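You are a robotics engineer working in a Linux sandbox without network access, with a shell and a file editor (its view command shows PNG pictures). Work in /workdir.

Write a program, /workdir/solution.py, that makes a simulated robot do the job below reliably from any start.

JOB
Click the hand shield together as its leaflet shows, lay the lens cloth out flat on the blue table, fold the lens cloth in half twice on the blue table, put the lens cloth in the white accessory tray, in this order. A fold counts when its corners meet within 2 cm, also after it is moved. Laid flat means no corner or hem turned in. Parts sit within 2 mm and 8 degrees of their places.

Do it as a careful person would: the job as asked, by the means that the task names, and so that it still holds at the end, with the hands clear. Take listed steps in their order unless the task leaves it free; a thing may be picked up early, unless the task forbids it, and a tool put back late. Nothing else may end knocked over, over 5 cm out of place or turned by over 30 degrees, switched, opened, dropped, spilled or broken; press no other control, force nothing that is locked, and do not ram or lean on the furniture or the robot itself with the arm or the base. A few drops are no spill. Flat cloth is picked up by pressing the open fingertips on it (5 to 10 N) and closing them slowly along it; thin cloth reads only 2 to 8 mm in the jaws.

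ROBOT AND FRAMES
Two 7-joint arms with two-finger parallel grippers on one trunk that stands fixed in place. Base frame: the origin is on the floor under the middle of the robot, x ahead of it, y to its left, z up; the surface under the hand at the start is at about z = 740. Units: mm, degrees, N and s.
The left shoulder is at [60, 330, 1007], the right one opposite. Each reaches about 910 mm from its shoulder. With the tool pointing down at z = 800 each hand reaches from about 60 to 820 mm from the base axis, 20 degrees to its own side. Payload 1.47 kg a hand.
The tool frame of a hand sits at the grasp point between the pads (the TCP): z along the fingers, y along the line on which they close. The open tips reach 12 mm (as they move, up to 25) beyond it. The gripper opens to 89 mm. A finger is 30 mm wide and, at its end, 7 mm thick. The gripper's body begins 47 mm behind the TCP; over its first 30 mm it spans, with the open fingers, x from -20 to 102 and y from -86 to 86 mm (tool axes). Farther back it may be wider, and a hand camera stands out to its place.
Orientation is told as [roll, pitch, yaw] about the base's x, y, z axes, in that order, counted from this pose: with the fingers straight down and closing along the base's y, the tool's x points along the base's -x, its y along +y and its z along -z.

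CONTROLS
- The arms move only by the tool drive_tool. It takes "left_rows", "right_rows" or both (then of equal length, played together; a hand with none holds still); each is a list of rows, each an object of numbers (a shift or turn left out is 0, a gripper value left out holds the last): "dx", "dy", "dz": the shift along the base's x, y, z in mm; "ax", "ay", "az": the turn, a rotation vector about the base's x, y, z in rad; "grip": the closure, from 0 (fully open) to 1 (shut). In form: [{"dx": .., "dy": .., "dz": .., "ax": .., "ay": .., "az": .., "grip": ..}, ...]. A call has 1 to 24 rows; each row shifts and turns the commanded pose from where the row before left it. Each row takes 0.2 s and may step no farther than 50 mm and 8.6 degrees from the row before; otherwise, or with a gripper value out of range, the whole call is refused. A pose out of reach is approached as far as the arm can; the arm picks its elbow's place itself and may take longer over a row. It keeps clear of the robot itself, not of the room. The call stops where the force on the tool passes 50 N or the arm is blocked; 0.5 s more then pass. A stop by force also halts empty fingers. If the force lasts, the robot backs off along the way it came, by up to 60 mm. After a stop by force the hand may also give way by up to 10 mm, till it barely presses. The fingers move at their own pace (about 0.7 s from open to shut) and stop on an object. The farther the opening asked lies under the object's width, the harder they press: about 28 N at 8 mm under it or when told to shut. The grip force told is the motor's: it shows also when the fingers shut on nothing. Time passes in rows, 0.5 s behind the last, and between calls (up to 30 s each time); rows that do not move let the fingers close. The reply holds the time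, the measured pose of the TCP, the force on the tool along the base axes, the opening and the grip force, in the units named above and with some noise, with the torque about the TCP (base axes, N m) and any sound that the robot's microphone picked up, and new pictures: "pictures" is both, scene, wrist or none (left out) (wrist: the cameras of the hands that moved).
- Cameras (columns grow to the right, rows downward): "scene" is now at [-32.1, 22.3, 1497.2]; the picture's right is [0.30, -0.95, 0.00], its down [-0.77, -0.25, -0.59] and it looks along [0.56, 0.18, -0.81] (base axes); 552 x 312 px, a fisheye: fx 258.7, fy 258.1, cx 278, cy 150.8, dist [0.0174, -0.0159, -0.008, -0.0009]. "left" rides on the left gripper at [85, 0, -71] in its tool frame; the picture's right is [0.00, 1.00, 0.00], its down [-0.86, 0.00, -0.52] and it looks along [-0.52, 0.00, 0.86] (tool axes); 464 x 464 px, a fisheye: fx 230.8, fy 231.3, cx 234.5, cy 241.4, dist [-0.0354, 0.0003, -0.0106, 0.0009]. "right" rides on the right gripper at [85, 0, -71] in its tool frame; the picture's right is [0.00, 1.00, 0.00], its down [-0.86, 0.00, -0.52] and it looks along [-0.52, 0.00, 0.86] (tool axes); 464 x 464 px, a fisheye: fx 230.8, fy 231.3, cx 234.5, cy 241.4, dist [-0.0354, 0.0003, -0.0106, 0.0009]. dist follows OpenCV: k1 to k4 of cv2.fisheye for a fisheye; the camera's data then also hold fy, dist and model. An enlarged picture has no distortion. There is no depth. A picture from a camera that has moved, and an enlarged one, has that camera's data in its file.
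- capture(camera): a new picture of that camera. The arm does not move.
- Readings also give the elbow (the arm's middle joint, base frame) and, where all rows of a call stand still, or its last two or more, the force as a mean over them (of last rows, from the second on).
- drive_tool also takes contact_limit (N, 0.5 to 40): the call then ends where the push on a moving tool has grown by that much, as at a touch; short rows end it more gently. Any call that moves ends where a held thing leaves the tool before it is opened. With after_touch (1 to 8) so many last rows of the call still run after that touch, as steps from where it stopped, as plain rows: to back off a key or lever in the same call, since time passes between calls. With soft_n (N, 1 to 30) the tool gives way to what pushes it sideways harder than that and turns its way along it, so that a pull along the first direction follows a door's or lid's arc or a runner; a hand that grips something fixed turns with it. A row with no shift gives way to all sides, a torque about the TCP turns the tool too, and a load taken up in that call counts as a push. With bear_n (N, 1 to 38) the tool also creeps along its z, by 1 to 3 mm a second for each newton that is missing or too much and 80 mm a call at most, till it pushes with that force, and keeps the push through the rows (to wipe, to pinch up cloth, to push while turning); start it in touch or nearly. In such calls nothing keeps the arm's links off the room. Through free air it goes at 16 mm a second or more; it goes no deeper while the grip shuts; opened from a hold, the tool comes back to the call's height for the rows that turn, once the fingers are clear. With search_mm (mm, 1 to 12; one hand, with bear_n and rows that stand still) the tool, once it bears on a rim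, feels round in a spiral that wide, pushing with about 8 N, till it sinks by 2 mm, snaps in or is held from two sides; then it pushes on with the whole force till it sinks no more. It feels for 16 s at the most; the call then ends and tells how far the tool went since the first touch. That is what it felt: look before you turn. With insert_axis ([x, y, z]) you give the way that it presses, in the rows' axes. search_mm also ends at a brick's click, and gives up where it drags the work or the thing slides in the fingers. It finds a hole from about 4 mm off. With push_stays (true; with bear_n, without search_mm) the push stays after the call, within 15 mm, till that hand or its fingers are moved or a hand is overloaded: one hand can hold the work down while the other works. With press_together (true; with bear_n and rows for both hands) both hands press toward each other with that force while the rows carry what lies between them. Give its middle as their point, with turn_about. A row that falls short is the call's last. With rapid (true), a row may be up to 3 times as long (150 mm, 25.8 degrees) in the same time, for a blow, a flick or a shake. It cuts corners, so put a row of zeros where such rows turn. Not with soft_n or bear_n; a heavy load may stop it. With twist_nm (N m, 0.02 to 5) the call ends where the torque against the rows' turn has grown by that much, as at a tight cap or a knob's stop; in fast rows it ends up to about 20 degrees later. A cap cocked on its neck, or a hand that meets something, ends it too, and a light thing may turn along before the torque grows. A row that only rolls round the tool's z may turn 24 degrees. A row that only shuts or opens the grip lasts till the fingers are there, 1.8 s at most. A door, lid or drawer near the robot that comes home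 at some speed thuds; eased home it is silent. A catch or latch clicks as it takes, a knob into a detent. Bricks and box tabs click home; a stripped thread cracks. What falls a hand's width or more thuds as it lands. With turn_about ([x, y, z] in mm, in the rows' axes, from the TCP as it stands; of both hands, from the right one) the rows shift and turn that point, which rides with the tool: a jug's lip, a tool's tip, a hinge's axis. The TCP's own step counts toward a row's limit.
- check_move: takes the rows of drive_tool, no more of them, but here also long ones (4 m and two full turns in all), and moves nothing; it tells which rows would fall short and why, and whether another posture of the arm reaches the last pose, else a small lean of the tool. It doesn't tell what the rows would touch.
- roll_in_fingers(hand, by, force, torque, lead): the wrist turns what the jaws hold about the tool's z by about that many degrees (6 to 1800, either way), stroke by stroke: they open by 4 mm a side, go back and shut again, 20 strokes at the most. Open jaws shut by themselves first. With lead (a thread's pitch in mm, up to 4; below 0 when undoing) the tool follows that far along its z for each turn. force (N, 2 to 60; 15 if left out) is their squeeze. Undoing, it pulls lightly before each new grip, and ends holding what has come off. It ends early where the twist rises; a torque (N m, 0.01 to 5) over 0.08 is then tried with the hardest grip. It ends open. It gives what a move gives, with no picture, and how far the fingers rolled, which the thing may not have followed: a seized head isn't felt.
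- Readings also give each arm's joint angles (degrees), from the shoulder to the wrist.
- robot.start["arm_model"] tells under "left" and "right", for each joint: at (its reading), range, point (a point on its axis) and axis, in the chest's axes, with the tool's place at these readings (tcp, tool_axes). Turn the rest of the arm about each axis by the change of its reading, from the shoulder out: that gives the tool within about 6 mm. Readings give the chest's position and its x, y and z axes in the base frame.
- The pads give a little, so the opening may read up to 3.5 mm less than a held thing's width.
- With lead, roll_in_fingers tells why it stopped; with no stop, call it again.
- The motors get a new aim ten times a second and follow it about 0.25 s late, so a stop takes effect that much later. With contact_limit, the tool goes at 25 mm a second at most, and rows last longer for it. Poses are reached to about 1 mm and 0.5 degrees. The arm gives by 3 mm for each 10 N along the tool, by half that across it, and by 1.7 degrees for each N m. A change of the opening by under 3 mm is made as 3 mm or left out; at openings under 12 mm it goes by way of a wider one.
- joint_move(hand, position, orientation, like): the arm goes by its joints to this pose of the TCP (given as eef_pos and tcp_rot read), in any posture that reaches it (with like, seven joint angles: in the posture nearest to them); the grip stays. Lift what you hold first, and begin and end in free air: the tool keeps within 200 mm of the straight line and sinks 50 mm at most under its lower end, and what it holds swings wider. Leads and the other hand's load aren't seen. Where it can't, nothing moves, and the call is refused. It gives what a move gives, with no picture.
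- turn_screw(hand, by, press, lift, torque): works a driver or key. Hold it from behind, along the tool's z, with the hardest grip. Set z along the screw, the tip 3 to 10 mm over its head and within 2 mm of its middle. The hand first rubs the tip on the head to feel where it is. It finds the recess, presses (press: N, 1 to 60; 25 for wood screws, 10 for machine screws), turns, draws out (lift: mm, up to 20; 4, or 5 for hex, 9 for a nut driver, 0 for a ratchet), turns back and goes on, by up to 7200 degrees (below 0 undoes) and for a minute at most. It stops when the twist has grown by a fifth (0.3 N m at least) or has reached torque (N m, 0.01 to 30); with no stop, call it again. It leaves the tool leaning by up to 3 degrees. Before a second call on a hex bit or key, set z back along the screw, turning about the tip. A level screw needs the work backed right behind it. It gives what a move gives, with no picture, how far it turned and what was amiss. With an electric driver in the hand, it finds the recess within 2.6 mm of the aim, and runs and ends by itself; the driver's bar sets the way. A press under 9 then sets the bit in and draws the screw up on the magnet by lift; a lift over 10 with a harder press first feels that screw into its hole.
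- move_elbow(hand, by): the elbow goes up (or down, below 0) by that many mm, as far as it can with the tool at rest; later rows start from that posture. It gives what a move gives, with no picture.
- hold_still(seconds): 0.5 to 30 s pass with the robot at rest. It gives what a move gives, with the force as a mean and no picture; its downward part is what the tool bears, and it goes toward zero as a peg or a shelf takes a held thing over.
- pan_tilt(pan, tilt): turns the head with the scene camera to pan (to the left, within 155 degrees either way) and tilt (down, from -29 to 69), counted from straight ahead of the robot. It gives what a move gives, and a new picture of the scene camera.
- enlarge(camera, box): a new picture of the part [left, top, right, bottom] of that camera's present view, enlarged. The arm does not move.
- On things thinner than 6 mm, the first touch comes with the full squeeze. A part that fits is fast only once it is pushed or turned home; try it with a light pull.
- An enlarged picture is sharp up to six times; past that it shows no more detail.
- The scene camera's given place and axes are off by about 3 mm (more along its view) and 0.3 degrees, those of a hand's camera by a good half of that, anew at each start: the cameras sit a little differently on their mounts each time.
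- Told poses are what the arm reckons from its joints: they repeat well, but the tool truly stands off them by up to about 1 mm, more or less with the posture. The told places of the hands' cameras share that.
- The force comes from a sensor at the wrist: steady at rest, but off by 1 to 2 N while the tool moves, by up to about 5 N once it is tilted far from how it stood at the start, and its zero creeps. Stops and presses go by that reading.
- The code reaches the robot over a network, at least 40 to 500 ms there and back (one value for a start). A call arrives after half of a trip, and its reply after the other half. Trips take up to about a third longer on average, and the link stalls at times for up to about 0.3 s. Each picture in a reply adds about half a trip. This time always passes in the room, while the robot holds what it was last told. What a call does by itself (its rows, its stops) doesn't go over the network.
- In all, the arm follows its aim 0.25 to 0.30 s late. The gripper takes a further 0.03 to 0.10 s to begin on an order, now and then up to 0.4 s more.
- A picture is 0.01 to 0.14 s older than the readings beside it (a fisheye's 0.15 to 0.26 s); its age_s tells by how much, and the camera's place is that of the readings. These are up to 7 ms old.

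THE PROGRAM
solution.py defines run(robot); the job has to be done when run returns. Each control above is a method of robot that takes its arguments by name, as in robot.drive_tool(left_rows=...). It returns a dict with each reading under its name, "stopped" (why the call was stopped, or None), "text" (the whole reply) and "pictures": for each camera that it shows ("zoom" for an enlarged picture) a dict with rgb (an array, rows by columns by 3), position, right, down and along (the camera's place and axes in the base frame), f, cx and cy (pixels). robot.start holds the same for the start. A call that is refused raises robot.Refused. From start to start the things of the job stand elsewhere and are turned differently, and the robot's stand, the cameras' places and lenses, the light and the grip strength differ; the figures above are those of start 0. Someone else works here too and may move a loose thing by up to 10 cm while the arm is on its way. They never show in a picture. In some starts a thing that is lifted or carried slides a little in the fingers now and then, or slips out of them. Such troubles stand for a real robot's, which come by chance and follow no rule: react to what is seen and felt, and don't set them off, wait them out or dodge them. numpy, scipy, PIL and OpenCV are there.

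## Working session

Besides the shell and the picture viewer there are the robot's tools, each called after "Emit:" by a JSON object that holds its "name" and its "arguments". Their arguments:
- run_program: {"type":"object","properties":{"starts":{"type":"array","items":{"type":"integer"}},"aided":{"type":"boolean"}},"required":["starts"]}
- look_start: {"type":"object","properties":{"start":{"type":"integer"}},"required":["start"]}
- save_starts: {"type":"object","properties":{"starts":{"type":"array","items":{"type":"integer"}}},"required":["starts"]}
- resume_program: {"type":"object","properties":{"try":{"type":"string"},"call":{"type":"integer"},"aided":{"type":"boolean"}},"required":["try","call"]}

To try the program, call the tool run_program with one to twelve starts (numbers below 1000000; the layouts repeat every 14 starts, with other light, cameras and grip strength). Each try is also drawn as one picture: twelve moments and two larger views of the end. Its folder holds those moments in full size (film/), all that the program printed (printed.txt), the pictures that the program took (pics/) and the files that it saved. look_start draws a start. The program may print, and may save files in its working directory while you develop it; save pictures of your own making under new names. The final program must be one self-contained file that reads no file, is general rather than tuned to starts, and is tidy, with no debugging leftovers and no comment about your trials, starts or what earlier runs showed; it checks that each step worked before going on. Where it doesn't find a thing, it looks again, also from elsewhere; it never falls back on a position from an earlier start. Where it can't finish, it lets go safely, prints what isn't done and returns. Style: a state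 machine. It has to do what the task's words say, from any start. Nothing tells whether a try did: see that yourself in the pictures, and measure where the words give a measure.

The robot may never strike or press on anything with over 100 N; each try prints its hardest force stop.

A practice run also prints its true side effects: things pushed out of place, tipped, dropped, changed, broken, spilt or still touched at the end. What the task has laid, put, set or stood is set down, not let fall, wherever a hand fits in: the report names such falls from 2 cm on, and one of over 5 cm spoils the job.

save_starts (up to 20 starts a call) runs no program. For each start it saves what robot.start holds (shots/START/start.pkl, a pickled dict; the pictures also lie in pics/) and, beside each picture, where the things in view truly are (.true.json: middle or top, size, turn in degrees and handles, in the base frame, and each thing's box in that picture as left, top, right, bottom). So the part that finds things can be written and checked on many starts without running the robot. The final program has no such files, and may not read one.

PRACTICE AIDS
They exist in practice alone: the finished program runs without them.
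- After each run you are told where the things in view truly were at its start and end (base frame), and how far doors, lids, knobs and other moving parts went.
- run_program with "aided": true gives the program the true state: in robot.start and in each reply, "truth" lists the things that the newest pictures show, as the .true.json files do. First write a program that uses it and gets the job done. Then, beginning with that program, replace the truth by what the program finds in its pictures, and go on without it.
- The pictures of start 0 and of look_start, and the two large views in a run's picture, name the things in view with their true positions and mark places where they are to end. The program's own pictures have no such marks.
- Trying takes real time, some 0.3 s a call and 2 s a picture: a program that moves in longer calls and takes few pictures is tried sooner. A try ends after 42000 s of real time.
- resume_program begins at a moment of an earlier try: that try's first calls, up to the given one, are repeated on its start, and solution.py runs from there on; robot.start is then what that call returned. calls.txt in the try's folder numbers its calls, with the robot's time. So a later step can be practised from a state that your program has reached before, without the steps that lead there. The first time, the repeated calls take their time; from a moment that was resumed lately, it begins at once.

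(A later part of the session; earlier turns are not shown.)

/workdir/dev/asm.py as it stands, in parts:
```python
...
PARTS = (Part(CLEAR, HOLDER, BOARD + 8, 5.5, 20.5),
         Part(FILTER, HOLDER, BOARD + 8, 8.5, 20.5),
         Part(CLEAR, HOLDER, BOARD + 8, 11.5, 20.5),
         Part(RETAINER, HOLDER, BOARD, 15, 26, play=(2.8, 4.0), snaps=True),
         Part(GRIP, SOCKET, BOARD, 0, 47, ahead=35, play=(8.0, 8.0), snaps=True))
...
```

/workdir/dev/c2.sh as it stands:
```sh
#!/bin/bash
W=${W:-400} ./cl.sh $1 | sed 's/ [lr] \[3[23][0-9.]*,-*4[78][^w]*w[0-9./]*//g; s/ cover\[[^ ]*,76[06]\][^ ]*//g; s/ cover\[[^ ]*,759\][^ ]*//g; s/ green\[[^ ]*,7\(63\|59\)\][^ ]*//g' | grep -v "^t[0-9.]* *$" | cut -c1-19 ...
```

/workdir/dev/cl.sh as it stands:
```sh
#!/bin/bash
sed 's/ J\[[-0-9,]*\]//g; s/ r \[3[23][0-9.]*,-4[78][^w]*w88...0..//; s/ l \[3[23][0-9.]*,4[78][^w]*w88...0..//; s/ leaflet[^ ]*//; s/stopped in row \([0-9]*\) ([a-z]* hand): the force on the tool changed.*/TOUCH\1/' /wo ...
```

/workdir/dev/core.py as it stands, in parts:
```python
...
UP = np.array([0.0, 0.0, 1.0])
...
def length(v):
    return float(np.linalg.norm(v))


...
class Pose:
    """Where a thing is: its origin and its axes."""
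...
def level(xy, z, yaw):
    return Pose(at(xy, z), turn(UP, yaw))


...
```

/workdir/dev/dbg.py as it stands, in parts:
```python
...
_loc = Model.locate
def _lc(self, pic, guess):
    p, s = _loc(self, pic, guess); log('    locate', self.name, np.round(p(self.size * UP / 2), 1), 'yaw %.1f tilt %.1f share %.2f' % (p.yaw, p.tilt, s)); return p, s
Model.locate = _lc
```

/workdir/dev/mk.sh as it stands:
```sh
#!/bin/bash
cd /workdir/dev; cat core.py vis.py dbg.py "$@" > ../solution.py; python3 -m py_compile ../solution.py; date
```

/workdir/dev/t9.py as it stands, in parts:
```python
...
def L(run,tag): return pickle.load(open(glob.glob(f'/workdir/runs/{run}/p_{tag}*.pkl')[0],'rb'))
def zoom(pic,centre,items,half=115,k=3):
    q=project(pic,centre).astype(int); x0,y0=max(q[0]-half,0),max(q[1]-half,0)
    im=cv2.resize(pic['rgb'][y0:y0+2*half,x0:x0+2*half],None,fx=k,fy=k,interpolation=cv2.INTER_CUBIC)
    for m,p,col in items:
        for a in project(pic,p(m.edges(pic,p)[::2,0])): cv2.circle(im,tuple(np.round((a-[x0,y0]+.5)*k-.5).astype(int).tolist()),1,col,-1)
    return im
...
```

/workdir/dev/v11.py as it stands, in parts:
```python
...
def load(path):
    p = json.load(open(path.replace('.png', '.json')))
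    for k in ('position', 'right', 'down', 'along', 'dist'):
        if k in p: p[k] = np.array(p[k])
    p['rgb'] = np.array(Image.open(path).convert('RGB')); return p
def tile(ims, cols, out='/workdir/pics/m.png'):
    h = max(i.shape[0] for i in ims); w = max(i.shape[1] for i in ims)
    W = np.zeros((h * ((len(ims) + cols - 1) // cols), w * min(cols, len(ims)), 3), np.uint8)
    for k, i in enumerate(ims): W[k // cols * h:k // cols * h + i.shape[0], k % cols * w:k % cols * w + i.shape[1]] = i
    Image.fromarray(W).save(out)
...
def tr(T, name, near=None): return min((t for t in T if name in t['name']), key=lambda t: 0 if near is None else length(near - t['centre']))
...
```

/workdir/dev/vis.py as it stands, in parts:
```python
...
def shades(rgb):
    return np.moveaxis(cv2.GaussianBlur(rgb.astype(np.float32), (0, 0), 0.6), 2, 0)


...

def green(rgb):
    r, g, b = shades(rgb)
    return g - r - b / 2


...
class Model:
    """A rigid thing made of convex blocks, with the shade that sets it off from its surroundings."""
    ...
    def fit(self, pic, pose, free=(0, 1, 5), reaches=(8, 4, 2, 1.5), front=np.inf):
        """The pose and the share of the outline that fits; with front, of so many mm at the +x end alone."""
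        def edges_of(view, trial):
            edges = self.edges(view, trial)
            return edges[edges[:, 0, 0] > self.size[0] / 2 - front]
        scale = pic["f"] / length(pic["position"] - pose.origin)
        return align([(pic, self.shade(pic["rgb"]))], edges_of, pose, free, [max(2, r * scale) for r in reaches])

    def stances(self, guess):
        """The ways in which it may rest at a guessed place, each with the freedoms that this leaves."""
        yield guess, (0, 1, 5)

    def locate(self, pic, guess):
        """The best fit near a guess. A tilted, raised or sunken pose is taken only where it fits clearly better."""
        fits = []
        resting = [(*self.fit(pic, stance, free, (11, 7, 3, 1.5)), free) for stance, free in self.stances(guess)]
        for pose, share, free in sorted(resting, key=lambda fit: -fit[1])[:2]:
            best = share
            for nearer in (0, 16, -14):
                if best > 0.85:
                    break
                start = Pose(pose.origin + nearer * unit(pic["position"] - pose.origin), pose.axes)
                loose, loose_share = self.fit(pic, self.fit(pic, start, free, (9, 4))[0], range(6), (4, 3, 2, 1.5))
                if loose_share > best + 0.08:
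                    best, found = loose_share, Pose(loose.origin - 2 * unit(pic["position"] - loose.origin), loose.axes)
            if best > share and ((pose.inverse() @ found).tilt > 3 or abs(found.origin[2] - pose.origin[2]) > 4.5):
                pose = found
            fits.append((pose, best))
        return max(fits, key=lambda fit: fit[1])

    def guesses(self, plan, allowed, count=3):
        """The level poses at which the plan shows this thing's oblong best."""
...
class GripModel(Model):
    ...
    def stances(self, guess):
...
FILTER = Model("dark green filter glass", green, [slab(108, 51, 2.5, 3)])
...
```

```bash
cd /workdir/dev; cat ../runs/031_start46/printed.txt; ./c2.sh 031_start46 | grep -v "^    locate" | awk '/^== LINE_UP/{buf=""} {buf=buf"\n"$0} /^!!/{print buf; buf=""}' | cut -c1-150 | head -120
```

```text
LINE_UP the clear cover glass does not go in
LINE_UP the clear cover glass touched before the rim
LINE_UP the window holder is not where it was
CHECK_PART the part does not sit in its place
LINE_UP the black grip does not go in
LINE_UP the black grip touched before the rim
DONE 335.6

== LINE_UP
t83.5 r [529.6,-139.2,821.2] [-0.1,-0.1,-90.6] F[0.0,0.5,-0.3] w50.9/16.4  
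t85.5 r [551.1,57.0,821.3] [0.0,-0.1,-90.6] F[0.0,0.2,-0.1] w50.9/16.4  
  pic 012_size_up cover[551,59,802]y-91t0 glass[412,-225,753]y81t7 shield[434,55,771]y0t0 shield[605,57,766]y-90t0
    fit clear cover glass [551.   57.7 800.7] yaw 89.4 moved [ 0.73  0.07 -0.06] [-0.   0.7  0. ] share 0.87
t87.5 r [651.2,54.7,807.9] [-0.1,0.6,-91.0] F[-0.4,-0.3,0.1] w50.9/17.0  
t88.5 r [650.8,55.0,797.9] [-0.1,0.6,-91.0] F[0.0,0.3,-0.8] w50.9/16.2  
t89.5 r [651.0,55.1,798.2] [-0.1,0.6,-91.0] F[0.1,0.1,-0.1] w50.9/16.7  
  pic 013_line_up cover[651,57,778]y-91t1 glass[412,-225,753]y81t7 shield[434,55,771]y0t0 shield[605,57,766]y-90t0
    fit window holder [652.6  56.2 753.3] yaw 89.3 moved [ 0.03 -0.46  0.  ] [0. 0. 0.] share 0.85
    fit clear cover glass [650.9  56.1 777.7] yaw 89.0 moved [0.02 0.   0.  ] [0. 0. 0.] share 0.93
t91.9 r [651.4,55.0,792.1] [-5.6,0.8,-91.0] F[-0.6,0.4,-0.4] w50.9/16.9  
t94.1 r [651.2,54.6,792.8] [0.1,0.7,-90.9] F[0.8,0.0,5.1] w50.9/16.8  
t96.6 r [650.7,54.8,792.7] [-0.2,0.7,-90.8] F[-1.6,-3.9,6.0] w50.9/16.8  
t99.0 r [650.6,55.2,792.9] [0.0,0.8,-90.9] F[-0.2,-1.6,4.5] w50.9/17.1  
t101.2 r [650.5,54.1,793.0] [-0.1,0.9,-90.9] F[-1.0,0.6,5.2] w50.9/16.5  
t103.4 r [650.7,53.2,793.1] [-0.1,1.0,-91.0] F[0.0,2.9,4.1] w50.9/16.4  
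t105.6 r [650.7,52.7,792.8] [-0.1,1.0,-91.0] F[-0.1,0.8,4.6] w50.9/16.9  
t107.8 r [651.0,52.5,792.8] [-0.1,1.1,-91.0] F[-0.5,0.0,5.4] w50.9/16.8  
!! the clear cover glass does not go in

== LINE_UP
t108.8 r [650.4,52.1,817.3] [0.0,0.9,-90.9] F[0.5,0.7,0.4] w50.9/16.1  
t110.4 r [551.6,57.3,817.9] [0.0,-0.2,-90.5] F[0.3,0.1,0.0] w50.9/16.0  
  pic 014_size_up cover[551,59,798]y-90t1 glass[412,-225,753]y81t7 shield[434,55,771]y0t0 shield[605,53,766]y-91t0
    fit clear cover glass [551.6  58.  797.8] yaw 89.5 moved [0.73 0.05 0.38] [-0.   1.8  0. ] share 0.90
t112.3 r [652.9,54.4,804.1] [0.0,1.7,-90.5] F[0.0,-0.1,0.1] w50.9/16.6  
t113.6 r [652.1,53.9,794.7] [0.0,1.7,-90.5] F[-0.1,0.3,0.3] w50.9/16.3 TOUCH2
!! the clear cover glass touched before the rim

== LINE_UP
t114.6 r [651.9,54.5,821.0] [0.0,1.7,-90.4] F[0.0,0.6,0.3] w50.9/16.5  
t116.2 r [552.3,57.7,820.6] [0.1,0.0,-90.6] F[-0.2,0.3,-0.3] w50.9/16.7  
  pic 015_size_up cover[552,59,801]y-91t1 glass[412,-225,753]y81t7 shield[434,55,771]y0t0 shield[605,53,766]y-91t0
    fit clear cover glass [552.2  58.3 800.2] yaw 89.4 moved [0.64 0.11 0.14] [0. 2. 0.] share 0.87
t118.2 r [652.3,55.0,807.7] [0.3,1.9,-90.6] F[-0.1,-0.3,-0.6] w50.9/17.0  
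t119.2 r [653.0,54.9,797.7] [0.3,1.9,-90.6] F[-0.1,0.1,-0.2] w50.9/16.4  
t120.2 r [652.5,55.1,797.9] [0.3,1.9,-90.6] F[-0.2,0.3,0.0] w50.9/16.4  
  pic 016_line_up cover[652,57,778]y-91t1 glass[412,-225,753]y81t7 shield[434,55,771]y0t0 shield[605,53,766]y-91t0
    fit window holder [652.3  55.3 753.3] yaw 89.3 moved [-0.92  0.21  0.  ] [0. 0. 0.] share 0.07
!! the window holder is not where it was

== LINE_UP
t212.0 r [435.1,87.3,844.8] [1.8,0.6,-90.1] F[0.0,0.1,-0.3] w28.3/27.5  
t215.4 r [586.4,52.8,844.5] [0.7,-0.1,178.0] F[0.0,0.4,-0.3] w28.3/27.9  
  pic 029_size_up glass[651,53,774]y88t0 shield[553,54,822]y-92t1 shield[605,54,766]y-91t0
    fit black grip [551.   53.5 800.3] yaw -2.0 moved [-0.3  -0.01  2.72] [0. 0. 0.] share 0.77
t216.9 r [552.4,54.7,824.8] [0.7,0.0,178.1] F[0.2,0.1,-0.3] w28.3/27.6  
t217.9 r [552.0,54.4,814.1] [0.7,-0.1,178.1] F[0.0,0.4,-0.4] w28.3/28.2  
  pic 030_line_up glass[651,53,774]y88t0 shield[518,56,791]y-92t1 shield[605,54,766]y-91t0
    fit grip socket [551.6  55.6 755.5] yaw -1.9 moved [0.16 0.08 0.  ] [0. 0. 0.] share 0.67
    fit black grip [516.7  55.  770. ] yaw -2.0 moved [ 0.1  0.  -0. ] [0. 0. 0.] share 0.80
t221.5 r [556.6,60.2,809.3] [10.7,-7.3,177.4] F[-0.1,0.1,-0.4] w28.3/27.8  
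t225.3 r [553.0,55.4,805.5] [0.7,0.0,178.0] F[0.3,0.4,-0.5] w28.3/28.1  
== SEAT_PART
t226.6 r [553.3,55.7,798.8] [0.7,-0.1,178.0] F[0.1,0.0,0.6] w28.1/27.9 TOUCH2
t228.3 r [553.2,55.7,798.4] [0.2,0.6,178.1] F[-1.3,-0.2,15.1] w28.1/28.5  
t229.7 r [553.1,55.9,798.2] [-0.2,0.9,178.1] F[-2.8,-0.9,25.3] w28.1/27.7  
t231.1 r [552.4,55.8,797.1] [-0.3,1.0,178.0] F[-1.3,0.6,30.6] w28.1/27.9  heard: snap
t232.7 r [552.7,56.2,797.3] [0.3,0.5,178.0] F[-1.7,-0.4,0.5] w28.1/27.8  
t234.2 r [554.0,57.0,862.2] [0.7,0.0,178.0] F[-0.2,0.5,0.3] w40.1/0.0  
== CHECK_PART
t237.5 r [649.1,-32.6,862.6] [0.0,0.0,-91.6] F[-0.2,0.0,0.3] w40.1/0.1  
  pic 031_measure glass[654,53,774]y88t0 shield[519,57,774]y-92t0 shield[608,54,766]y-92t0
    fit window holder [654.7  51.9 755.7] yaw 87.7 moved [-0.32 -3.14  0.15] [ 0.   0.  -0.4] share 0.99
t240.9 r [436.7,115.9,875.0] [-0.2,0.2,177.9] F[-0.1,0.1,0.1] w40.1/0.1  
  pic 032_sits glass[654,53,774]y88t0 shield[519,57,774]y-92t0 shield[608,54,766]y-92t0
    fit black grip [520.   57.7 755.7] yaw -1.3 moved [0.22 0.45 0.  ] [0. 0. 1.] share 0.51
!! the part does not sit in its place

== LINE_UP
t270.0 r [552.2,52.9,844.1] [-6.4,8.0,177.0] F[-0.3,0.2,-3.0] w28.8/27.9  
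t271.4 r [590.1,53.8,843.8] [0.0,-0.3,177.8] F[-0.3,0.5,-3.0] w28.3/27.6  
  pic 038_size_up cover[682,50,778]y-91t12 green[683,50,781]y-91t12 cover[683,50,784]y-91t12 glass[684,50,792]y88t12 shield[552,55,819]y-92t12 shield[
    fit black grip [558.4  54.1 803. ] yaw -2.2 moved [ 3.56 -0.87  6.08] [0. 0. 0.] share 0.56
t272.9 r [550.4,56.8,823.1] [0.0,0.7,177.6] F[-3.7,0.0,2.8] w28.1/27.6  
t273.9 r [550.9,57.1,812.7] [0.0,0.9,177.7] F[-3.3,0.0,3.0] w28.1/28.0  
  pic 039_line_up cover[649,54,763]y-92t2 green[649,53,766]y-92t2 cover[650,53,769]y-92t2 glass[649,53,777]y88t2 shield[514,59,781]y-92t2 shield[602,5
    fit grip socket [546.1  57.  755.6] yaw -2.2 moved [-8.9   0.86  0.  ] [0. 0. 0.] share 0.63
    fit black grip [520.5  57.4 771.2] yaw -2.3 moved [ 0.37  0.   -0.  ] [0. 0. 0.] share 0.11
t277.5 r [547.0,62.4,811.8] [9.2,-6.5,176.9] F[-3.6,-4.9,9.3] w28.8/27.9  
t279.9 r [548.2,62.9,811.1] [9.2,-6.7,177.0] F[-4.7,-5.1,9.5] w29.3/27.7  
t282.3 r [550.2,63.7,810.8] [9.1,-6.7,177.3] F[-3.3,-2.9,7.8] w29.3/28.1  
t284.5 r [550.4,63.8,810.7] [9.1,-6.8,177.3] F[-5.6,-3.7,8.6] w29.3/28.5  
t286.8 r [551.7,64.3,810.9] [9.1,-6.8,177.5] F[-5.9,-3.5,8.3] w29.3/28.0  
t289.0 r [553.3,64.8,810.6] [9.2,-7.0,177.5] F[-4.9,-3.3,7.9] w29.3/27.8  
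t291.2 r [553.5,64.8,810.5] [9.1,-7.0,177.5] F[-6.4,-3.7,8.3] w29.3/27.7  
!! the black grip does not go in

== LINE_UP
t320.0 r [548.3,55.7,839.8] [-13.2,8.8,176.6] F[0.0,0.1,-2.9] w29.5/27.9  
t321.6 r [586.4,58.9,841.0] [0.8,0.2,177.2] F[-0.4,0.0,-0.2] w28.1/27.3  
  pic 045_size_up cover[677,52,773]y-93t10 green[677,53,776]y-93t10 cover[678,53,779]y-93t10 glass[679,53,787]y87t10 shield[546,60,810]y-93t10 shield[
    fit black grip [555.1  59.  800.5] yaw -2.8 moved [ 3.61 -0.82  6.6 ] [0. 0. 0.] share 0.53
t323.0 r [547.8,60.6,816.9] [1.2,0.6,177.1] F[-3.6,-0.1,3.0] w28.1/27.0  
t324.3 r [547.7,61.1,811.4] [1.1,0.7,177.0] F[-0.1,0.5,0.4] w28.1/27.9 TOUCH2
!! the black grip touched before the rim
```

```bash
cd /workdir/dev; cat v11.py | head -50; cat t9.py; ./c2.sh 031_start68 | awk '/t6[0-9]\./{f=1} f' | head -60 | cut -c1-200; ls ../runs/031_start68/*.pkl | head -30
```

```text
import sys, glob, pickle, json; sys.path.insert(0, '/workdir')
import solution as S; S.log = lambda *a: None
from solution import *
from PIL import Image
np.set_printoptions(suppress=True, precision=2, linewidth=200)
def load(path):
    p = json.load(open(path.replace('.png', '.json')))
    for k in ('position', 'right', 'down', 'along', 'dist'):
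        if k in p: p[k] = np.array(p[k])
    p['rgb'] = np.array(Image.open(path).convert('RGB')); return p
def tile(ims, cols, out='/workdir/pics/m.png'):
    h = max(i.shape[0] for i in ims); w = max(i.shape[1] for i in ims)
    W = np.zeros((h * ((len(ims) + cols - 1) // cols), w * min(cols, len(ims)), 3), np.uint8)
    for k, i in enumerate(ims): W[k // cols * h:k // cols * h + i.shape[0], k % cols * w:k % cols * w + i.shape[1]] = i
    Image.fromarray(W).save(out)
def eye_of(run, left):
    z = sorted(glob.glob(run + '/pics/*_zoom.png'))[:4]; z = z[:2] if left else z[2:]
    class A: opening = 88.8; name = ''; eye = None
    class R:
        capture = lambda c: None
        enlarge = lambda c, b: load(z.pop(0))
    A.rig = R; calibrate(A); return A.eye
def draw(im, pic, model, pose, front=1e9, colour=(0, 255, 0)):
    e = model.edges(pic, pose); e = e[e[:, 0, 0] > model.size[0] / 2 - front]
    for q in project(pic, pose(e[:, 0])): cv2.circle(im, tuple(np.round(q).astype(int).tolist()), 1, colour, -1)
    return im
def tr(T, name, near=None): return min((t for t in T if name in t['name']), key=lambda t: 0 if near is None else length(near - t['centre']))
if __name__ == '__main__':
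  ims = []
  for run in sorted(glob.glob('/workdir/runs/025_start*')):
    eye = eye_of(run, int(run[-2:]) % 14 in (0, 2, 3, 6, 9, 10)); print(run, eye - CAMERA_IN_TOOL)
    for f in sorted(glob.glob(run + '/p_*.pkl')):
        pic, P, R, w, T = pickle.load(open(f, 'rb')); pic['position'] = P + R @ eye; hand = Pose(P, R); tag = f.split('/')[-1][2:-4]
        if tag[:3] in ('002', '003'):
            m, t = (HOLDER, np.array(tr(T, 'hand sh')['centre']) + [46, 0, -13]) if tag[:3] == '002' else (CLEAR, np.array(tr(T, 'cover', pic['position'])['centre']) - UP)
            p, s = m.fit(pic, level(t, t[2], 90)); print('  ', tag, p.origin - t, round(p.yaw, 2), round(s, 2))
        if 'size_up' in tag or 'line_up' in tag:
            t = tr(T, 'glass', P); m = CLEAR if 'cover' in t['name'] else FILTER; g = hand @ PARTS[0].hold
            p, s = m.fit(pic, g, (0, 1, 2, 4), (8, 4, 2, 1.5, 1)); d = g.inverse() @ p
            print('  ', tag, m.name[:5], 'fit', d.origin, np.degrees(rotvec(d.axes))[1].round(1), round(s, 2), 'true', g.inverse()(t['centre']) - 1.5 * UP)
            if 'line_up' in tag:
                c = np.array(tr(T, 'hand sh')['centre']); h, s = HOLDER.fit(pic, level(c[:2] + [46, 0], 753, g.yaw), (0, 1), (4, 2, 1, .7), front=10); print('      holder', h.origin - c - [46, 0, -13], s)
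                ims.append(draw(draw(pic['rgb'].copy(), pic, m, p), pic, HOLDER, h, 10, (255, 255, 0)))
  tile(ims, 4)
from v11 import *
def L(run,tag): return pickle.load(open(glob.glob(f'/workdir/runs/{run}/p_{tag}*.pkl')[0],'rb'))
def zoom(pic,centre,items,half=115,k=3):
    q=project(pic,centre).astype(int); x0,y0=max(q[0]-half,0),max(q[1]-half,0)
    im=cv2.resize(pic['rgb'][y0:y0+2*half,x0:x0+2*half],None,fx=k,fy=k,interpolation=cv2.INTER_CUBIC)
    for m,p,col in items:
        for a in project(pic,p(m.edges(pic,p)[::2,0])): cv2.circle(im,tuple(np.round((a-[x0,y0]+.5)*k-.5).astype(int).tolist()),1,col,-1)
    return im
if __name__=='__main__':
  ims=[]
  for run,tag in (('030_start67','002'),('030_start63','002'),('030_start60','002')):
    pic,P,R,w,T=L(run,tag); t=tr(T,'hand sh'); c=np.array(t['centre']); g=level(c[:2]+[46,0],753,90)
    p,s=HOLDER.fit(pic,g); q,s2=HOLDER.fit(pic,p,range(6)); q3,s3=HOLDER.fit(pic,p,(0,1,2,5))
    print(run,{k:v for k,v in pic.items() if k!='rgb'},p.origin-g.origin,s,q.origin-g.origin,q.tilt,s2,q3.origin-g.origin,s3)
    ims.append(zoom(pic,g([0,0,18]),[(HOLDER,g,(0,255,0)),(HOLDER,p,(255,255,0))],85,3))
  tile(ims,3)
t60.9 r [649.5,54.7,884.3] [-0.1,0.7,-90.0] F[-0.2,-0.1,-0.2] w56.3/0.2  
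== SURVEY
t64.1 r [442.6,38.5,1028.1] [0.1,8.1,179.9] F[-0.2,-0.1,-0.1] w70.3/0.0  
  pic 009_survey green[642,57,773]y-88t0 glass[420,-153,756]y-108t0 shield[434,55,771]y0t0 shield[604,57,766]y-90t0
    fit red shell [601.8  58.6 753.2] yaw -0.2 moved [-3.99 -0.38  0.  ] [ 0.   0.  -0.2] share 0.99
    fit red shell [608.4  58.6 753.2] yaw 179.8 moved [-2.59  0.4   0.  ] [ 0.   0.  -0.2] share 0.90
    fit window holder [649.5  58.6 753.2] yaw 89.8 moved [ 0.19 -1.71  0.  ] [0. 0. 0.] share 0.72
    fit grip socket [550.2  59.2 753.2] yaw -0.2 moved [2.34 0.4  0.  ] [0. 0. 0.] share 0.78
    fit window holder [555.1  58.7 753.2] yaw -90.2 moved [-0.   -7.27  0.  ] [0. 0. 0.] share 0.01
    fit grip socket [651.2  55.4 753.2] yaw 179.8 moved [11.2  3.1  0. ] [0. 0. 0.] share 0.19
t67.6 r [647.8,-26.8,861.7] [-0.2,0.0,-90.2] F[-0.2,0.0,-0.3] w70.3/0.1  
  pic 010_measure green[642,57,773]y-88t0 glass[420,-153,756]y-108t0 shield[434,55,771]y0t0 shield[604,57,766]y-90t0
    fit window holder [650.1  57.4 753.5] yaw 89.7 moved [-1.   -2.29  0.25] [ 0.   0.  -0.1] share 0.73
== FIND_PART
    locate dark green filter glass [637.5  57.5 784.5] yaw 90.8 tilt 3.4 share 0.95
    locate dark green filter glass [682.4 -98.5 769.5] yaw 91.3 tilt 4.3 share 0.65
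    locate dark green filter glass [ 683.9 -132.1  765.6] yaw 90.5 tilt 2.1 share 0.71
    locate dark green filter glass [457.   56.8 757.8] yaw 89.5 tilt 44.7 share 0.69
t69.9 r [647.9,-26.4,849.4] [-0.1,0.0,-89.2] F[0.1,-0.2,-0.2] w70.3/0.0  
  pic 011_find green[642,57,773]y-88t0 glass[420,-153,756]y-108t0 shield[434,55,771]y0t0 shield[604,57,766]y-90t0
    locate dark green filter glass [652.3  57.5 774.3] yaw 89.9 tilt 7.9 share 0.69
== PICK_PART
t71.6 r [643.2,57.1,838.0] [8.0,0.9,-90.2] F[-0.2,-0.1,-0.1] w66.5/0.1  
t74.0 r [649.9,57.4,792.1] [7.9,0.8,-90.2] F[-0.8,0.1,-0.7] w66.5/0.5  
t75.1 r [650.0,57.6,793.1] [8.0,0.9,-90.2] F[-0.5,0.0,-0.4] w66.5/0.1  
t76.5 r [649.7,57.7,793.5] [7.9,0.9,-90.2] F[-1.7,0.2,0.8] w45.5/0.7  
!! the dark green filter glass is not in the fingers
== CLEAR_HANDS
t78.1 r [640.9,56.2,857.6] [7.9,0.9,-90.2] F[0.0,0.1,0.0] w57.7/0.1  
t79.3 r [641.1,56.1,857.5] [7.9,0.9,-90.2] F[-0.3,0.0,-0.3] w57.7/0.1  
== SURVEY
t82.5 r [471.6,-111.2,1028.0] [0.1,8.1,-179.9] F[0.0,-0.1,-0.1] w69.6/0.0  
  pic 012_survey green[632,56,778]y-90t90 glass[420,-153,756]y-108t0 shield[434,55,771]y0t0 shield[616,58,766]y-90t0
    fit red shell [614.   58.3 753.2] yaw -0.3 moved [-3.85  1.28  0.  ] [ 0.   0.  -0.3] share 0.99
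    fit red shell [621.7  58.2 753.2] yaw 179.6 moved [-3.86 -1.24  0.  ] [ 0.   0.  -0.4] share 0.90
    fit window holder [661.5  58.  753.2] yaw 89.7 moved [ 0.05 -1.52  0.  ] [0. 0. 0.] share 0.69
    fit grip socket [562.1  58.8 753.2] yaw -0.3 moved [2.14 0.26 0.  ] [0. 0. 0.] share 1.00
    fit window holder [568.3  58.5 753.2] yaw -90.4 moved [ 0.04 -7.36  0.  ] [0. 0. 0.] share 0.03
    fit grip socket [666.8  46.3 753.2] yaw 179.6 moved [ 8.83 11.62  0.  ] [0. 0. 0.] share 0.40
t86.0 r [659.8,-27.5,861.0] [-0.1,-0.1,-90.1] F[-0.1,0.1,-0.2] w69.6/0.1  
  pic 013_measure green[632,56,778]y-90t90 glass[420,-153,756]y-108t0 shield[434,55,771]y0t0 shield[616,58,766]y-90t0
    fit window holder [662.3  57.9 753.9] yaw 89.7 moved [-0.04 -2.35  0.67] [ 0.  0. -0.] share 0.74
== FIND_PART
    locate dark green filter glass [ 692.6 -138.3  747.8] yaw 89.8 tilt 8.8 share 0.96
    locate dark green filter glass [663.2  57.7 772.9] yaw 90.2 tilt 1.5 share 0.87
    locate dark green filter glass [591.   58.2 757.7] yaw -3.4 tilt 22.9 share 0.63
    locate dark green filter glass [682.4  24.2 759.7] yaw 179.9 tilt 0.0 share 0.49
t88.2 r [668.0,-20.5,848.3] [0.0,0.0,-89.7] F[-0.3,-0.1,-0.1] w69.6/0.1  
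  pic 014_find green[632,56,778]y-90t90 glass[420,-153,756]y-108t0 shield[434,55,771]y0t0 shield[616,58,766]y-90t0
    locate dark green filter glass [667.4  62.4 759.7] yaw 89.8 tilt 0.0 share 0.56
!! the dark green filter glass is not in sight
== CLEAR_HANDS
t90.0 r [668.1,-20.7,913.5] [0.0,0.0,-89.6] F[-0.3,-0.1,-0.6] w81.5/0.1  
t91.3 r [668.3,-21.0,913.5] [0.0,0.0,-89.7] F[-0.1,-0.2,-0.2] w81.5/0.1  
== SURVEY
t94.5 r [413.8,-33.3,1028.0] [0.1,8.2,-179.8] F[-0.2,0.0,-0.2] w69.6/0.0  
  pic 015_survey green[632,56,778]y-90t90 glass[420,-153,756]y-108t0 shield[434,55,771]y0t0 shield[616,58,766]y-90t0
    fit red shell [613.   58.8 753.2] yaw -0.2 moved [-2.82  0.77  0.  ] [ 0.   0.  -0.2] share 0.98
    fit red shell [616.6  58.7 753.2] yaw 179.8 moved [-0.82 -0.75  0.  ] [ 0.   0.  -0.2] share 0.89
    fit window holder [661.   58.3 753.2] yaw 89.8 moved [-0.25 -2.    0.  ] [0. 0. 0.] share 0.71
../runs/031_start68/p_001_survey.pkl
../runs/031_start68/p_002_measure.pkl
../runs/031_start68/p_003_find.pkl
../runs/031_start68/p_004_size_up.pkl
../runs/031_start68/p_005_line_up.pkl
../runs/031_start68/p_006_measure.pkl
../runs/031_start68/p_007_find.pkl
../runs/031_start68/p_008_size_up.pkl
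../runs/031_start68/p_009_survey.pkl
../runs/031_start68/p_010_measure.pkl
../runs/031_start68/p_011_find.pkl
../runs/031_start68/p_012_survey.pkl
../runs/031_start68/p_013_measure.pkl
../runs/031_start68/p_014_find.pkl
../runs/031_start68/p_015_survey.pkl
../runs/031_start68/p_016_measure.pkl
../runs/031_start68/p_017_find.pkl
../runs/031_start68/p_018_survey.pkl
../runs/031_start68/p_019_measure.pkl
../runs/031_start68/p_020_find.pkl
../runs/031_start68/p_021_survey.pkl
../runs/031_start68/p_022_measure.pkl
../runs/031_start68/p_023_find.pkl
../runs/031_start68/p_024_survey.pkl
../runs/031_start68/p_025_measure.pkl
../runs/031_start68/p_026_find.pkl
../runs/031_start68/p_027_survey.pkl
../runs/031_start68/p_028_measure.pkl
../runs/031_start68/p_029_survey.pkl
../runs/031_start68/p_030_measure.pkl
```

```bash
cd /workdir/dev; cat > t13.py <<'E'
from t9 import *
pic,P,R,w,T=L('031_start68','011'); t=tr(T,'green'); print(t)
ims=[]
for z in (758,765,772,779,786):
  for x in (647.9,642):
    p,s=FILTER.locate(pic,level([x,57.5],z,90.8)); print(z,x,p(FILTER.size*UP/2),round(p.tilt,1),round(s,2))
p,s=FILTER.locate(pic,level([647.9,57.5],758,90.8))
q=level([642,57],771.5,92)
ims=[zoom(pic,q.origin,[]),zoom(pic,q.origin,[(FILTER,p,(255,0,0)),(FILTER,q,(255,255,0))])]
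g=green(pic['rgb']); ims.append(zoom(dict(pic,rgb=np.dstack([np.clip(g*2+128,0,255).astype(np.uint8)]*3)),q.origin,[]))
tile(ims,3)
E
python3 t13.py
```

```text
{'name': 'dark green filter glass', 'centre': [642.0, 57.0, 773.0], 'size': [108.0, 51.0, 3.0], 'yaw': -88.0, 'tilt': 0, 'foot_top_z': [772.0, 775.0]}
758 647.9 [652.3   57.53 774.5 ] 7.9 0.67
758 642 [641.47  56.04 773.88] 3.7 0.8
765 647.9 [652.57  56.92 775.26] 1.3 0.64
765 642 [641.4   56.08 773.81] 4.1 0.8
772 647.9 [653.15  57.49 773.5 ] 0.0 0.64
772 642 [641.23  55.24 775.25] 7.7 0.83
779 647.9 [652.57  56.94 775.2 ] 1.4 0.63
779 642 [641.23  55.22 775.15] 7.5 0.84
786 647.9 [652.56  56.98 775.32] 1.3 0.63
786 642 [641.61  55.96 774.11] 3.7 0.84
```

View /workdir/pics/m.png

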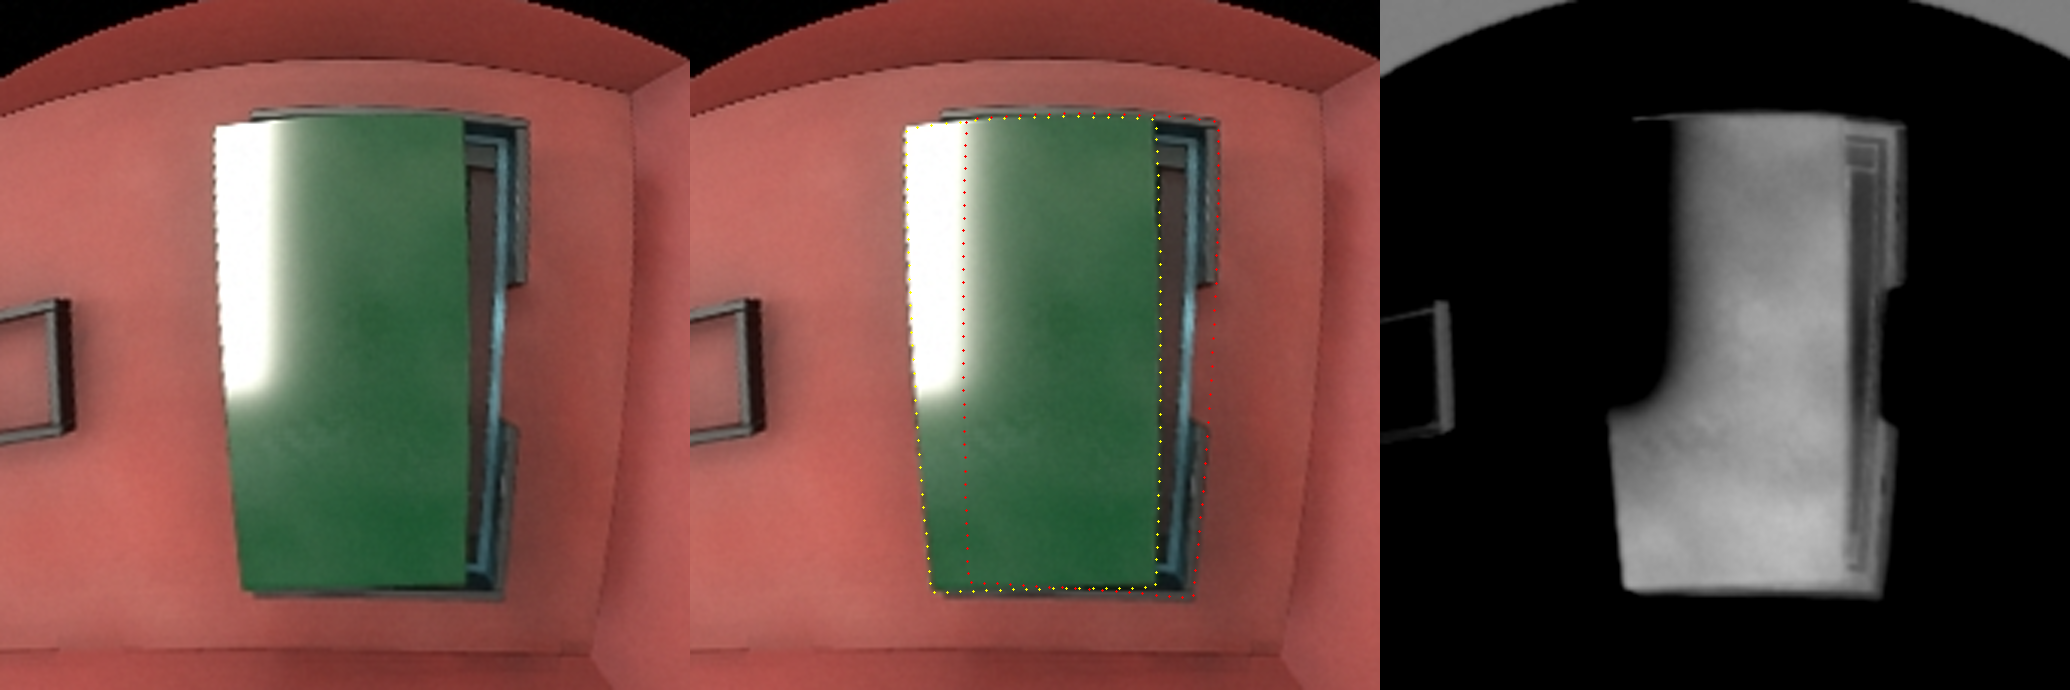

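```bash
cd /workdir/dev; cat > t13.py <<'E'
from t9 import *
def green2(rgb):
    r,g,b=shades(rgb); return np.minimum(g-r,1.5*(g-b))
rng=np.random.default_rng(0)
F2=Model('f',green2,FILTER.blocks)
for f in sorted(glob.glob('/workdir/runs/03[01]_start*/p_*.pkl')):
    tag=f.split('/')[-1][6:-4]
    if tag not in('find','size_up','survey'): continue
    pic,P,R,w,T=pickle.load(open(f,'rb'))
    ts=[t for t in T if 'green' in t['name']]
    if not ts or ts[0]['tilt']>30: continue
    t=ts[0]; c=np.array(t['centre'])
    if tag=='find' and length((pic['position']-c)[:2])>25: continue
    if tag=='size_up' and length(P-c)>30: continue
    if tag=='survey' and (f.split('/')[-1][2:5]!='001' and abs(c[2]-773)>3): continue
    out=[]
    for m in (FILTER,F2):
        if tag=='size_up': p,s=m.fit(pic,Pose(P,R)@PARTS[1].hold,(0,1,2,4),(8,4,2,1.5,1))
        else: p,s=m.locate(pic,level(c[:2]+[5.9,0.5],758,t['yaw']+2))
        out.append('%s tilt %.1f share %.2f'%(np.round(p(m.size*UP/2)-c,1),p.tilt,s))
    print(f[14:-4],'|'.join(out))
E
python3 t13.py
```

```text
030_start56/p_001_survey [0.7 1.3 0.5] tilt 0.0 share 1.00|[0.5 0.9 0.5] tilt 0.0 share 0.97
030_start56/p_007_find [ 0.  -0.4  0.5] tilt 0.0 share 0.91|[-0.2 -0.4  0.5] tilt 0.0 share 0.95
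030_start56/p_013_find [ 0.3  0.6 -1.9] tilt 7.5 share 0.88|[ 0.2  0.8 -2.1] tilt 7.7 share 0.98
030_start58/p_001_survey [0.8 1.9 0.5] tilt 0.0 share 0.99|[  2.2  -1.7 -12.6] tilt 2.4 share 1.00
030_start58/p_007_find [ 0.2 -0.8  0.5] tilt 0.0 share 0.85|[-0.  -1.   0.5] tilt 0.0 share 0.92
030_start58/p_008_size_up [-0.7  0.9  0. ] tilt 0.6 share 0.90|[-0.6  0.7  0.4] tilt 0.4 share 1.00
030_start60/p_001_survey [1.8 0.4 0.5] tilt 0.0 share 1.00|[1.6 0.5 0.5] tilt 0.0 share 1.00
030_start60/p_007_find [ 0.1 -0.5  0.5] tilt 0.0 share 0.81|[ 0.  -0.4  0.5] tilt 0.0 share 0.93
030_start60/p_008_size_up [-0.  -0.7  0.4] tilt 0.3 share 0.91|[-0.   0.1  0.6] tilt 0.6 share 0.94
030_start61/p_001_survey [-0.4  1.2  0.5] tilt 0.0 share 0.88|[  1.4  -2.  -10.7] tilt 1.9 share 0.99
030_start61/p_007_find [-0.9  0.1  0.5] tilt 0.0 share 0.75|[-1.1  0.3  0.5] tilt 0.0 share 0.89
030_start61/p_008_size_up [ 0.3 -1.1 -0.5] tilt 0.5 share 0.87|[ 0.3 -1.1 -0.5] tilt 0.6 share 0.86
030_start63/p_001_survey [0.2 1.1 0.5] tilt 0.0 share 1.00|[0.  0.8 0.5] tilt 0.0 share 0.98
030_start64/p_001_survey [0.2 1.1 0.5] tilt 0.0 share 1.00|[0.2 0.7 0.5] tilt 0.0 share 0.99
030_start64/p_009_find [-0.6 -0.3  0.5] tilt 0.0 share 0.79|[-0.7 -0.3  0.5] tilt 0.0 share 0.83
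030_start64/p_010_size_up [ 0.2 -0.5  0.1] tilt 0.3 share 0.92|[ 0.3 -0.5  0. ] tilt 0.4 share 0.97
030_start66/p_001_survey [ 0.6 -0.3  0.5] tilt 0.0 share 1.00|[ 0.4 -0.3  0.5] tilt 0.0 share 1.00
030_start66/p_007_find [ 0.1 -0.8  0.5] tilt 0.0 share 0.91|[-0.  -0.8  0.5] tilt 0.0 share 0.98
030_start66/p_008_size_up [ 0.  -0.4 -0.4] tilt 0.4 share 0.74|[-0.2 -0.6 -0.1] tilt 0.2 share 0.98
030_start67/p_001_survey [ 2.4 -0.2  0.5] tilt 0.0 share 1.00|[ 2.1 -0.3  0.5] tilt 0.0 share 1.00
031_start46/p_001_survey [-1.3 -0.2  0.5] tilt 0.0 share 0.97|[-1.5 -0.4  0.5] tilt 0.0 share 1.00
031_start46/p_007_find [ 0.2 -1.   0.5] tilt 0.0 share 0.81|[ 0.1 -1.   0.5] tilt 0.0 share 0.90
031_start46/p_008_size_up [ 0.7 -1.2 -0.9] tilt 1.3 share 0.95|[ 0.5 -0.8 -0.1] tilt 0.6 share 0.97
031_start56/p_001_survey [0.6 1.6 0.5] tilt 0.0 share 1.00|[0.4 1.  0.5] tilt 0.0 share 0.92
031_start56/p_007_find [ 0.1 -0.6  0.5] tilt 0.0 share 0.92|[-0.1 -0.8  0.5] tilt 0.0 share 0.93
031_start56/p_008_size_up [ 0.3  0.6 -0.7] tilt 0.6 share 0.81|[ 0.1  0.5 -0.5] tilt 0.4 share 0.97
031_start59/p_001_survey [0.1 0.8 0.5] tilt 0.0 share 1.00|[-0.1  0.6  0.5] tilt 0.0 share 1.00
031_start59/p_007_find [ 0.5 -0.2  0.5] tilt 0.0 share 0.92|[ 0.4 -0.3  0.5] tilt 0.0 share 0.93
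031_start59/p_008_size_up [ 0.5 -0.2  0.4] tilt 0.9 share 0.86|[ 0.3 -0.2  0.9] tilt 0.5 share 0.95
031_start60/p_001_survey [1.5 0.2 0.5] tilt 0.0 share 1.00|[1.4 0.3 0.5] tilt 0.0 share 1.00
031_start60/p_009_find [ 0.2 -0.7  0.5] tilt 0.0 share 0.84|[ 0.2 -0.8  0.5] tilt 0.0 share 1.00
031_start60/p_010_size_up [ 0.3 -0.1 -0.4] tilt 0.6 share 0.97|[ 0.3 -0.2 -0.4] tilt 0.6 share 0.99
031_start63/p_001_survey [-0.3  0.8  0.5] tilt 0.0 share 1.00|[-0.3  0.5  0.5] tilt 0.0 share 0.99
031_start63/p_007_find [ 0.1 -0.2  0.5] tilt 0.0 share 0.79|[-0.1 -0.1  0.5] tilt 0.0 share 1.00
031_start63/p_008_size_up [0.1 0.3 2. ] tilt 0.3 share 0.99|[0.1 0.2 2. ] tilt 0.3 share 0.99
031_start67/p_001_survey [ 2.4 -0.1  0.5] tilt 0.0 share 1.00|[ 2.4 -0.2  0.5] tilt 0.0 share 0.99
031_start67/p_008_find [ 1.2 -1.7  0.5] tilt 0.0 share 0.81|[ 1.  -1.2  0.5] tilt 0.0 share 0.84
031_start67/p_011_find [ 1.4 -1.2  0.5] tilt 0.0 share 0.80|[ 1.2 -0.8  0.5] tilt 0.0 share 0.82
031_start67/p_012_size_up [ 1.8 -0.7  2.4] tilt 0.1 share 0.99|[ 1.7 -0.8  2.4] tilt 0.1 share 0.98
031_start67/p_014_size_up [ 1.8 -0.7  2.1] tilt 1.4 share 0.99|[ 1.8 -0.8  2.1] tilt 1.3 share 0.99
031_start68/p_001_survey [-0.5  1.   0.5] tilt 0.0 share 1.00|[-0.9  0.9  0.5] tilt 0.0 share 1.00
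031_start68/p_007_find [-0.2 -0.3  0.5] tilt 0.0 share 0.82|[-0.3 -0.3  0.5] tilt 0.0 share 0.89
031_start68/p_008_size_up [-0.6 -0.3  0.2] tilt 0.5 share 0.99|[-0.6 -0.4  0.1] tilt 0.4 share 0.98
031_start68/p_009_survey [-4.6  0.5 11.7] tilt 3.3 share 0.95|[-4.8  1.1 12. ] tilt 4.7 share 0.86
031_start68/p_011_find [10.2  0.5  2. ] tilt 7.5 share 0.64|[0.5 0.8 2.6] tilt 15.5 share 0.84
031_start70/p_001_survey [ 0.5 -0.1  0.5] tilt 0.0 share 1.00|[ 0.3 -0.2  0.5] tilt 0.0 share 1.00
031_start70/p_007_find [0.6 0.  0.5] tilt 0.0 share 0.89|[0.5 0.1 0.5] tilt 0.0 share 0.93
031_start70/p_008_size_up [0.4 0.1 1.4] tilt 0.5 share 0.93|[0.3 0.2 1.5] tilt 0.4 share 0.98
```

```bash
cd /workdir/dev; python3 - <<'E'
import re
s=open('vis.py').read()
s=s.replace('''def green(rgb):
    r, g, b = shades(rgb)
    return g - r - b / 2
''','''def green(rgb):
    r, g, b = shades(rgb)
    return np.minimum(g - r, 1.5 * (g - b))
''')
s=s.replace('''    def locate(self, pic, guess):
        """The best fit near a guess. A tilted, raised or sunken pose is taken only where it fits clearly better."""
        fits = []
        resting = [(*self.fit(pic, stance, free, (11, 7, 3, 1.5)), free) for stance, free in self.stances(guess)]
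''','''    def locate(self, pic, *guesses):
        """The best fit near the guesses. A tilted, raised or sunken pose is taken only where it fits clearly better."""
        fits = []
        resting = [(*self.fit(pic, stance, free, (11, 7, 3, 1.5)), free) for guess in guesses for stance, free in self.stances(guess)]
''')
s=s.replace('''            fits.append((pose, best))
        return max(fits, key=lambda fit: fit[1])
''','''            fits.append((best - 0.08 * (best > share), pose, best))
        return max(fits, key=lambda fit: fit[0])[1:]
''')
open('vis.py','w').write(s)
s=open('dbg.py').read()
s=s.replace("def _lc(self, pic, guess):\n    p, s = _loc(self, pic, guess)","def _lc(self, pic, *guess):\n    p, s = _loc(self, pic, *guess)")
open('dbg.py','w').write(s)
E
./mk.sh asm.py top_asm.py
cat > t13.py <<'E'
from t9 import *
for run,ov,tag in (('031_start68','009','011'),('030_start56','011','013')):
    pic,P,R,w,T=L(run,tag); t=tr(T,'green'); print(t)
    c=np.array(t['centre'])
    for z in (771.5,):
      for dx in (0,5.9,-4):
        p,s=FILTER.fit(pic,level(c[:2]+[dx,0],z,t['yaw']+2),(0,1,5),(11,7,3,1.5)); print(p(FILTER.size*UP/2)-c,s)
        p,s=FILTER.locate(pic,level(c[:2]+[dx+6,0],758,t['yaw']+2),level(c[:2]+[dx,0],z,t['yaw']+2)); print('  ',p(FILTER.size*UP/2)-c,p.tilt,s)
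E
python3 t13.py
```

```text
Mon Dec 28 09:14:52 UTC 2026
{'name': 'dark green filter glass', 'centre': [642.0, 57.0, 773.0], 'size': [108.0, 51.0, 3.0], 'yaw': -88.0, 'tilt': 0, 'foot_top_z': [772.0, 775.0]}
[-0.33 -0.29  0.  ] 0.8443396226415094
   [-0.33 -0.29  0.  ] 8.537736462515939e-07 0.8443396226415094
[-0.34 -0.07  0.  ] 0.839622641509434
   [-0.34 -0.07  0.  ] 1.2074182697257333e-06 0.839622641509434
[-0.34 -0.04  0.  ] 0.8301886792452831
   [-0.34 -0.04  0.  ] 1.2074182697257333e-06 0.8301886792452831
{'name': 'dark green filter glass', 'centre': [588.0, 158.0, 777.0], 'size': [108.0, 51.0, 3.0], 'yaw': -92.0, 'tilt': 7, 'foot_top_z': [770.0, 785.0]}
[ 0.73 -0.82 -4.  ] 0.5849056603773585
   [ 0.22  0.75 -2.11] 7.6535921060555445 0.9811320754716981
[ 0.72 -0.82 -4.  ] 0.5849056603773585
   [ 0.22  0.77 -2.11] 7.703079316086343 0.9811320754716981
[ 0.73 -0.81 -4.  ] 0.5849056603773585
   [ 0.22  0.77 -2.11] 7.718575292944425 0.9811320754716981
```

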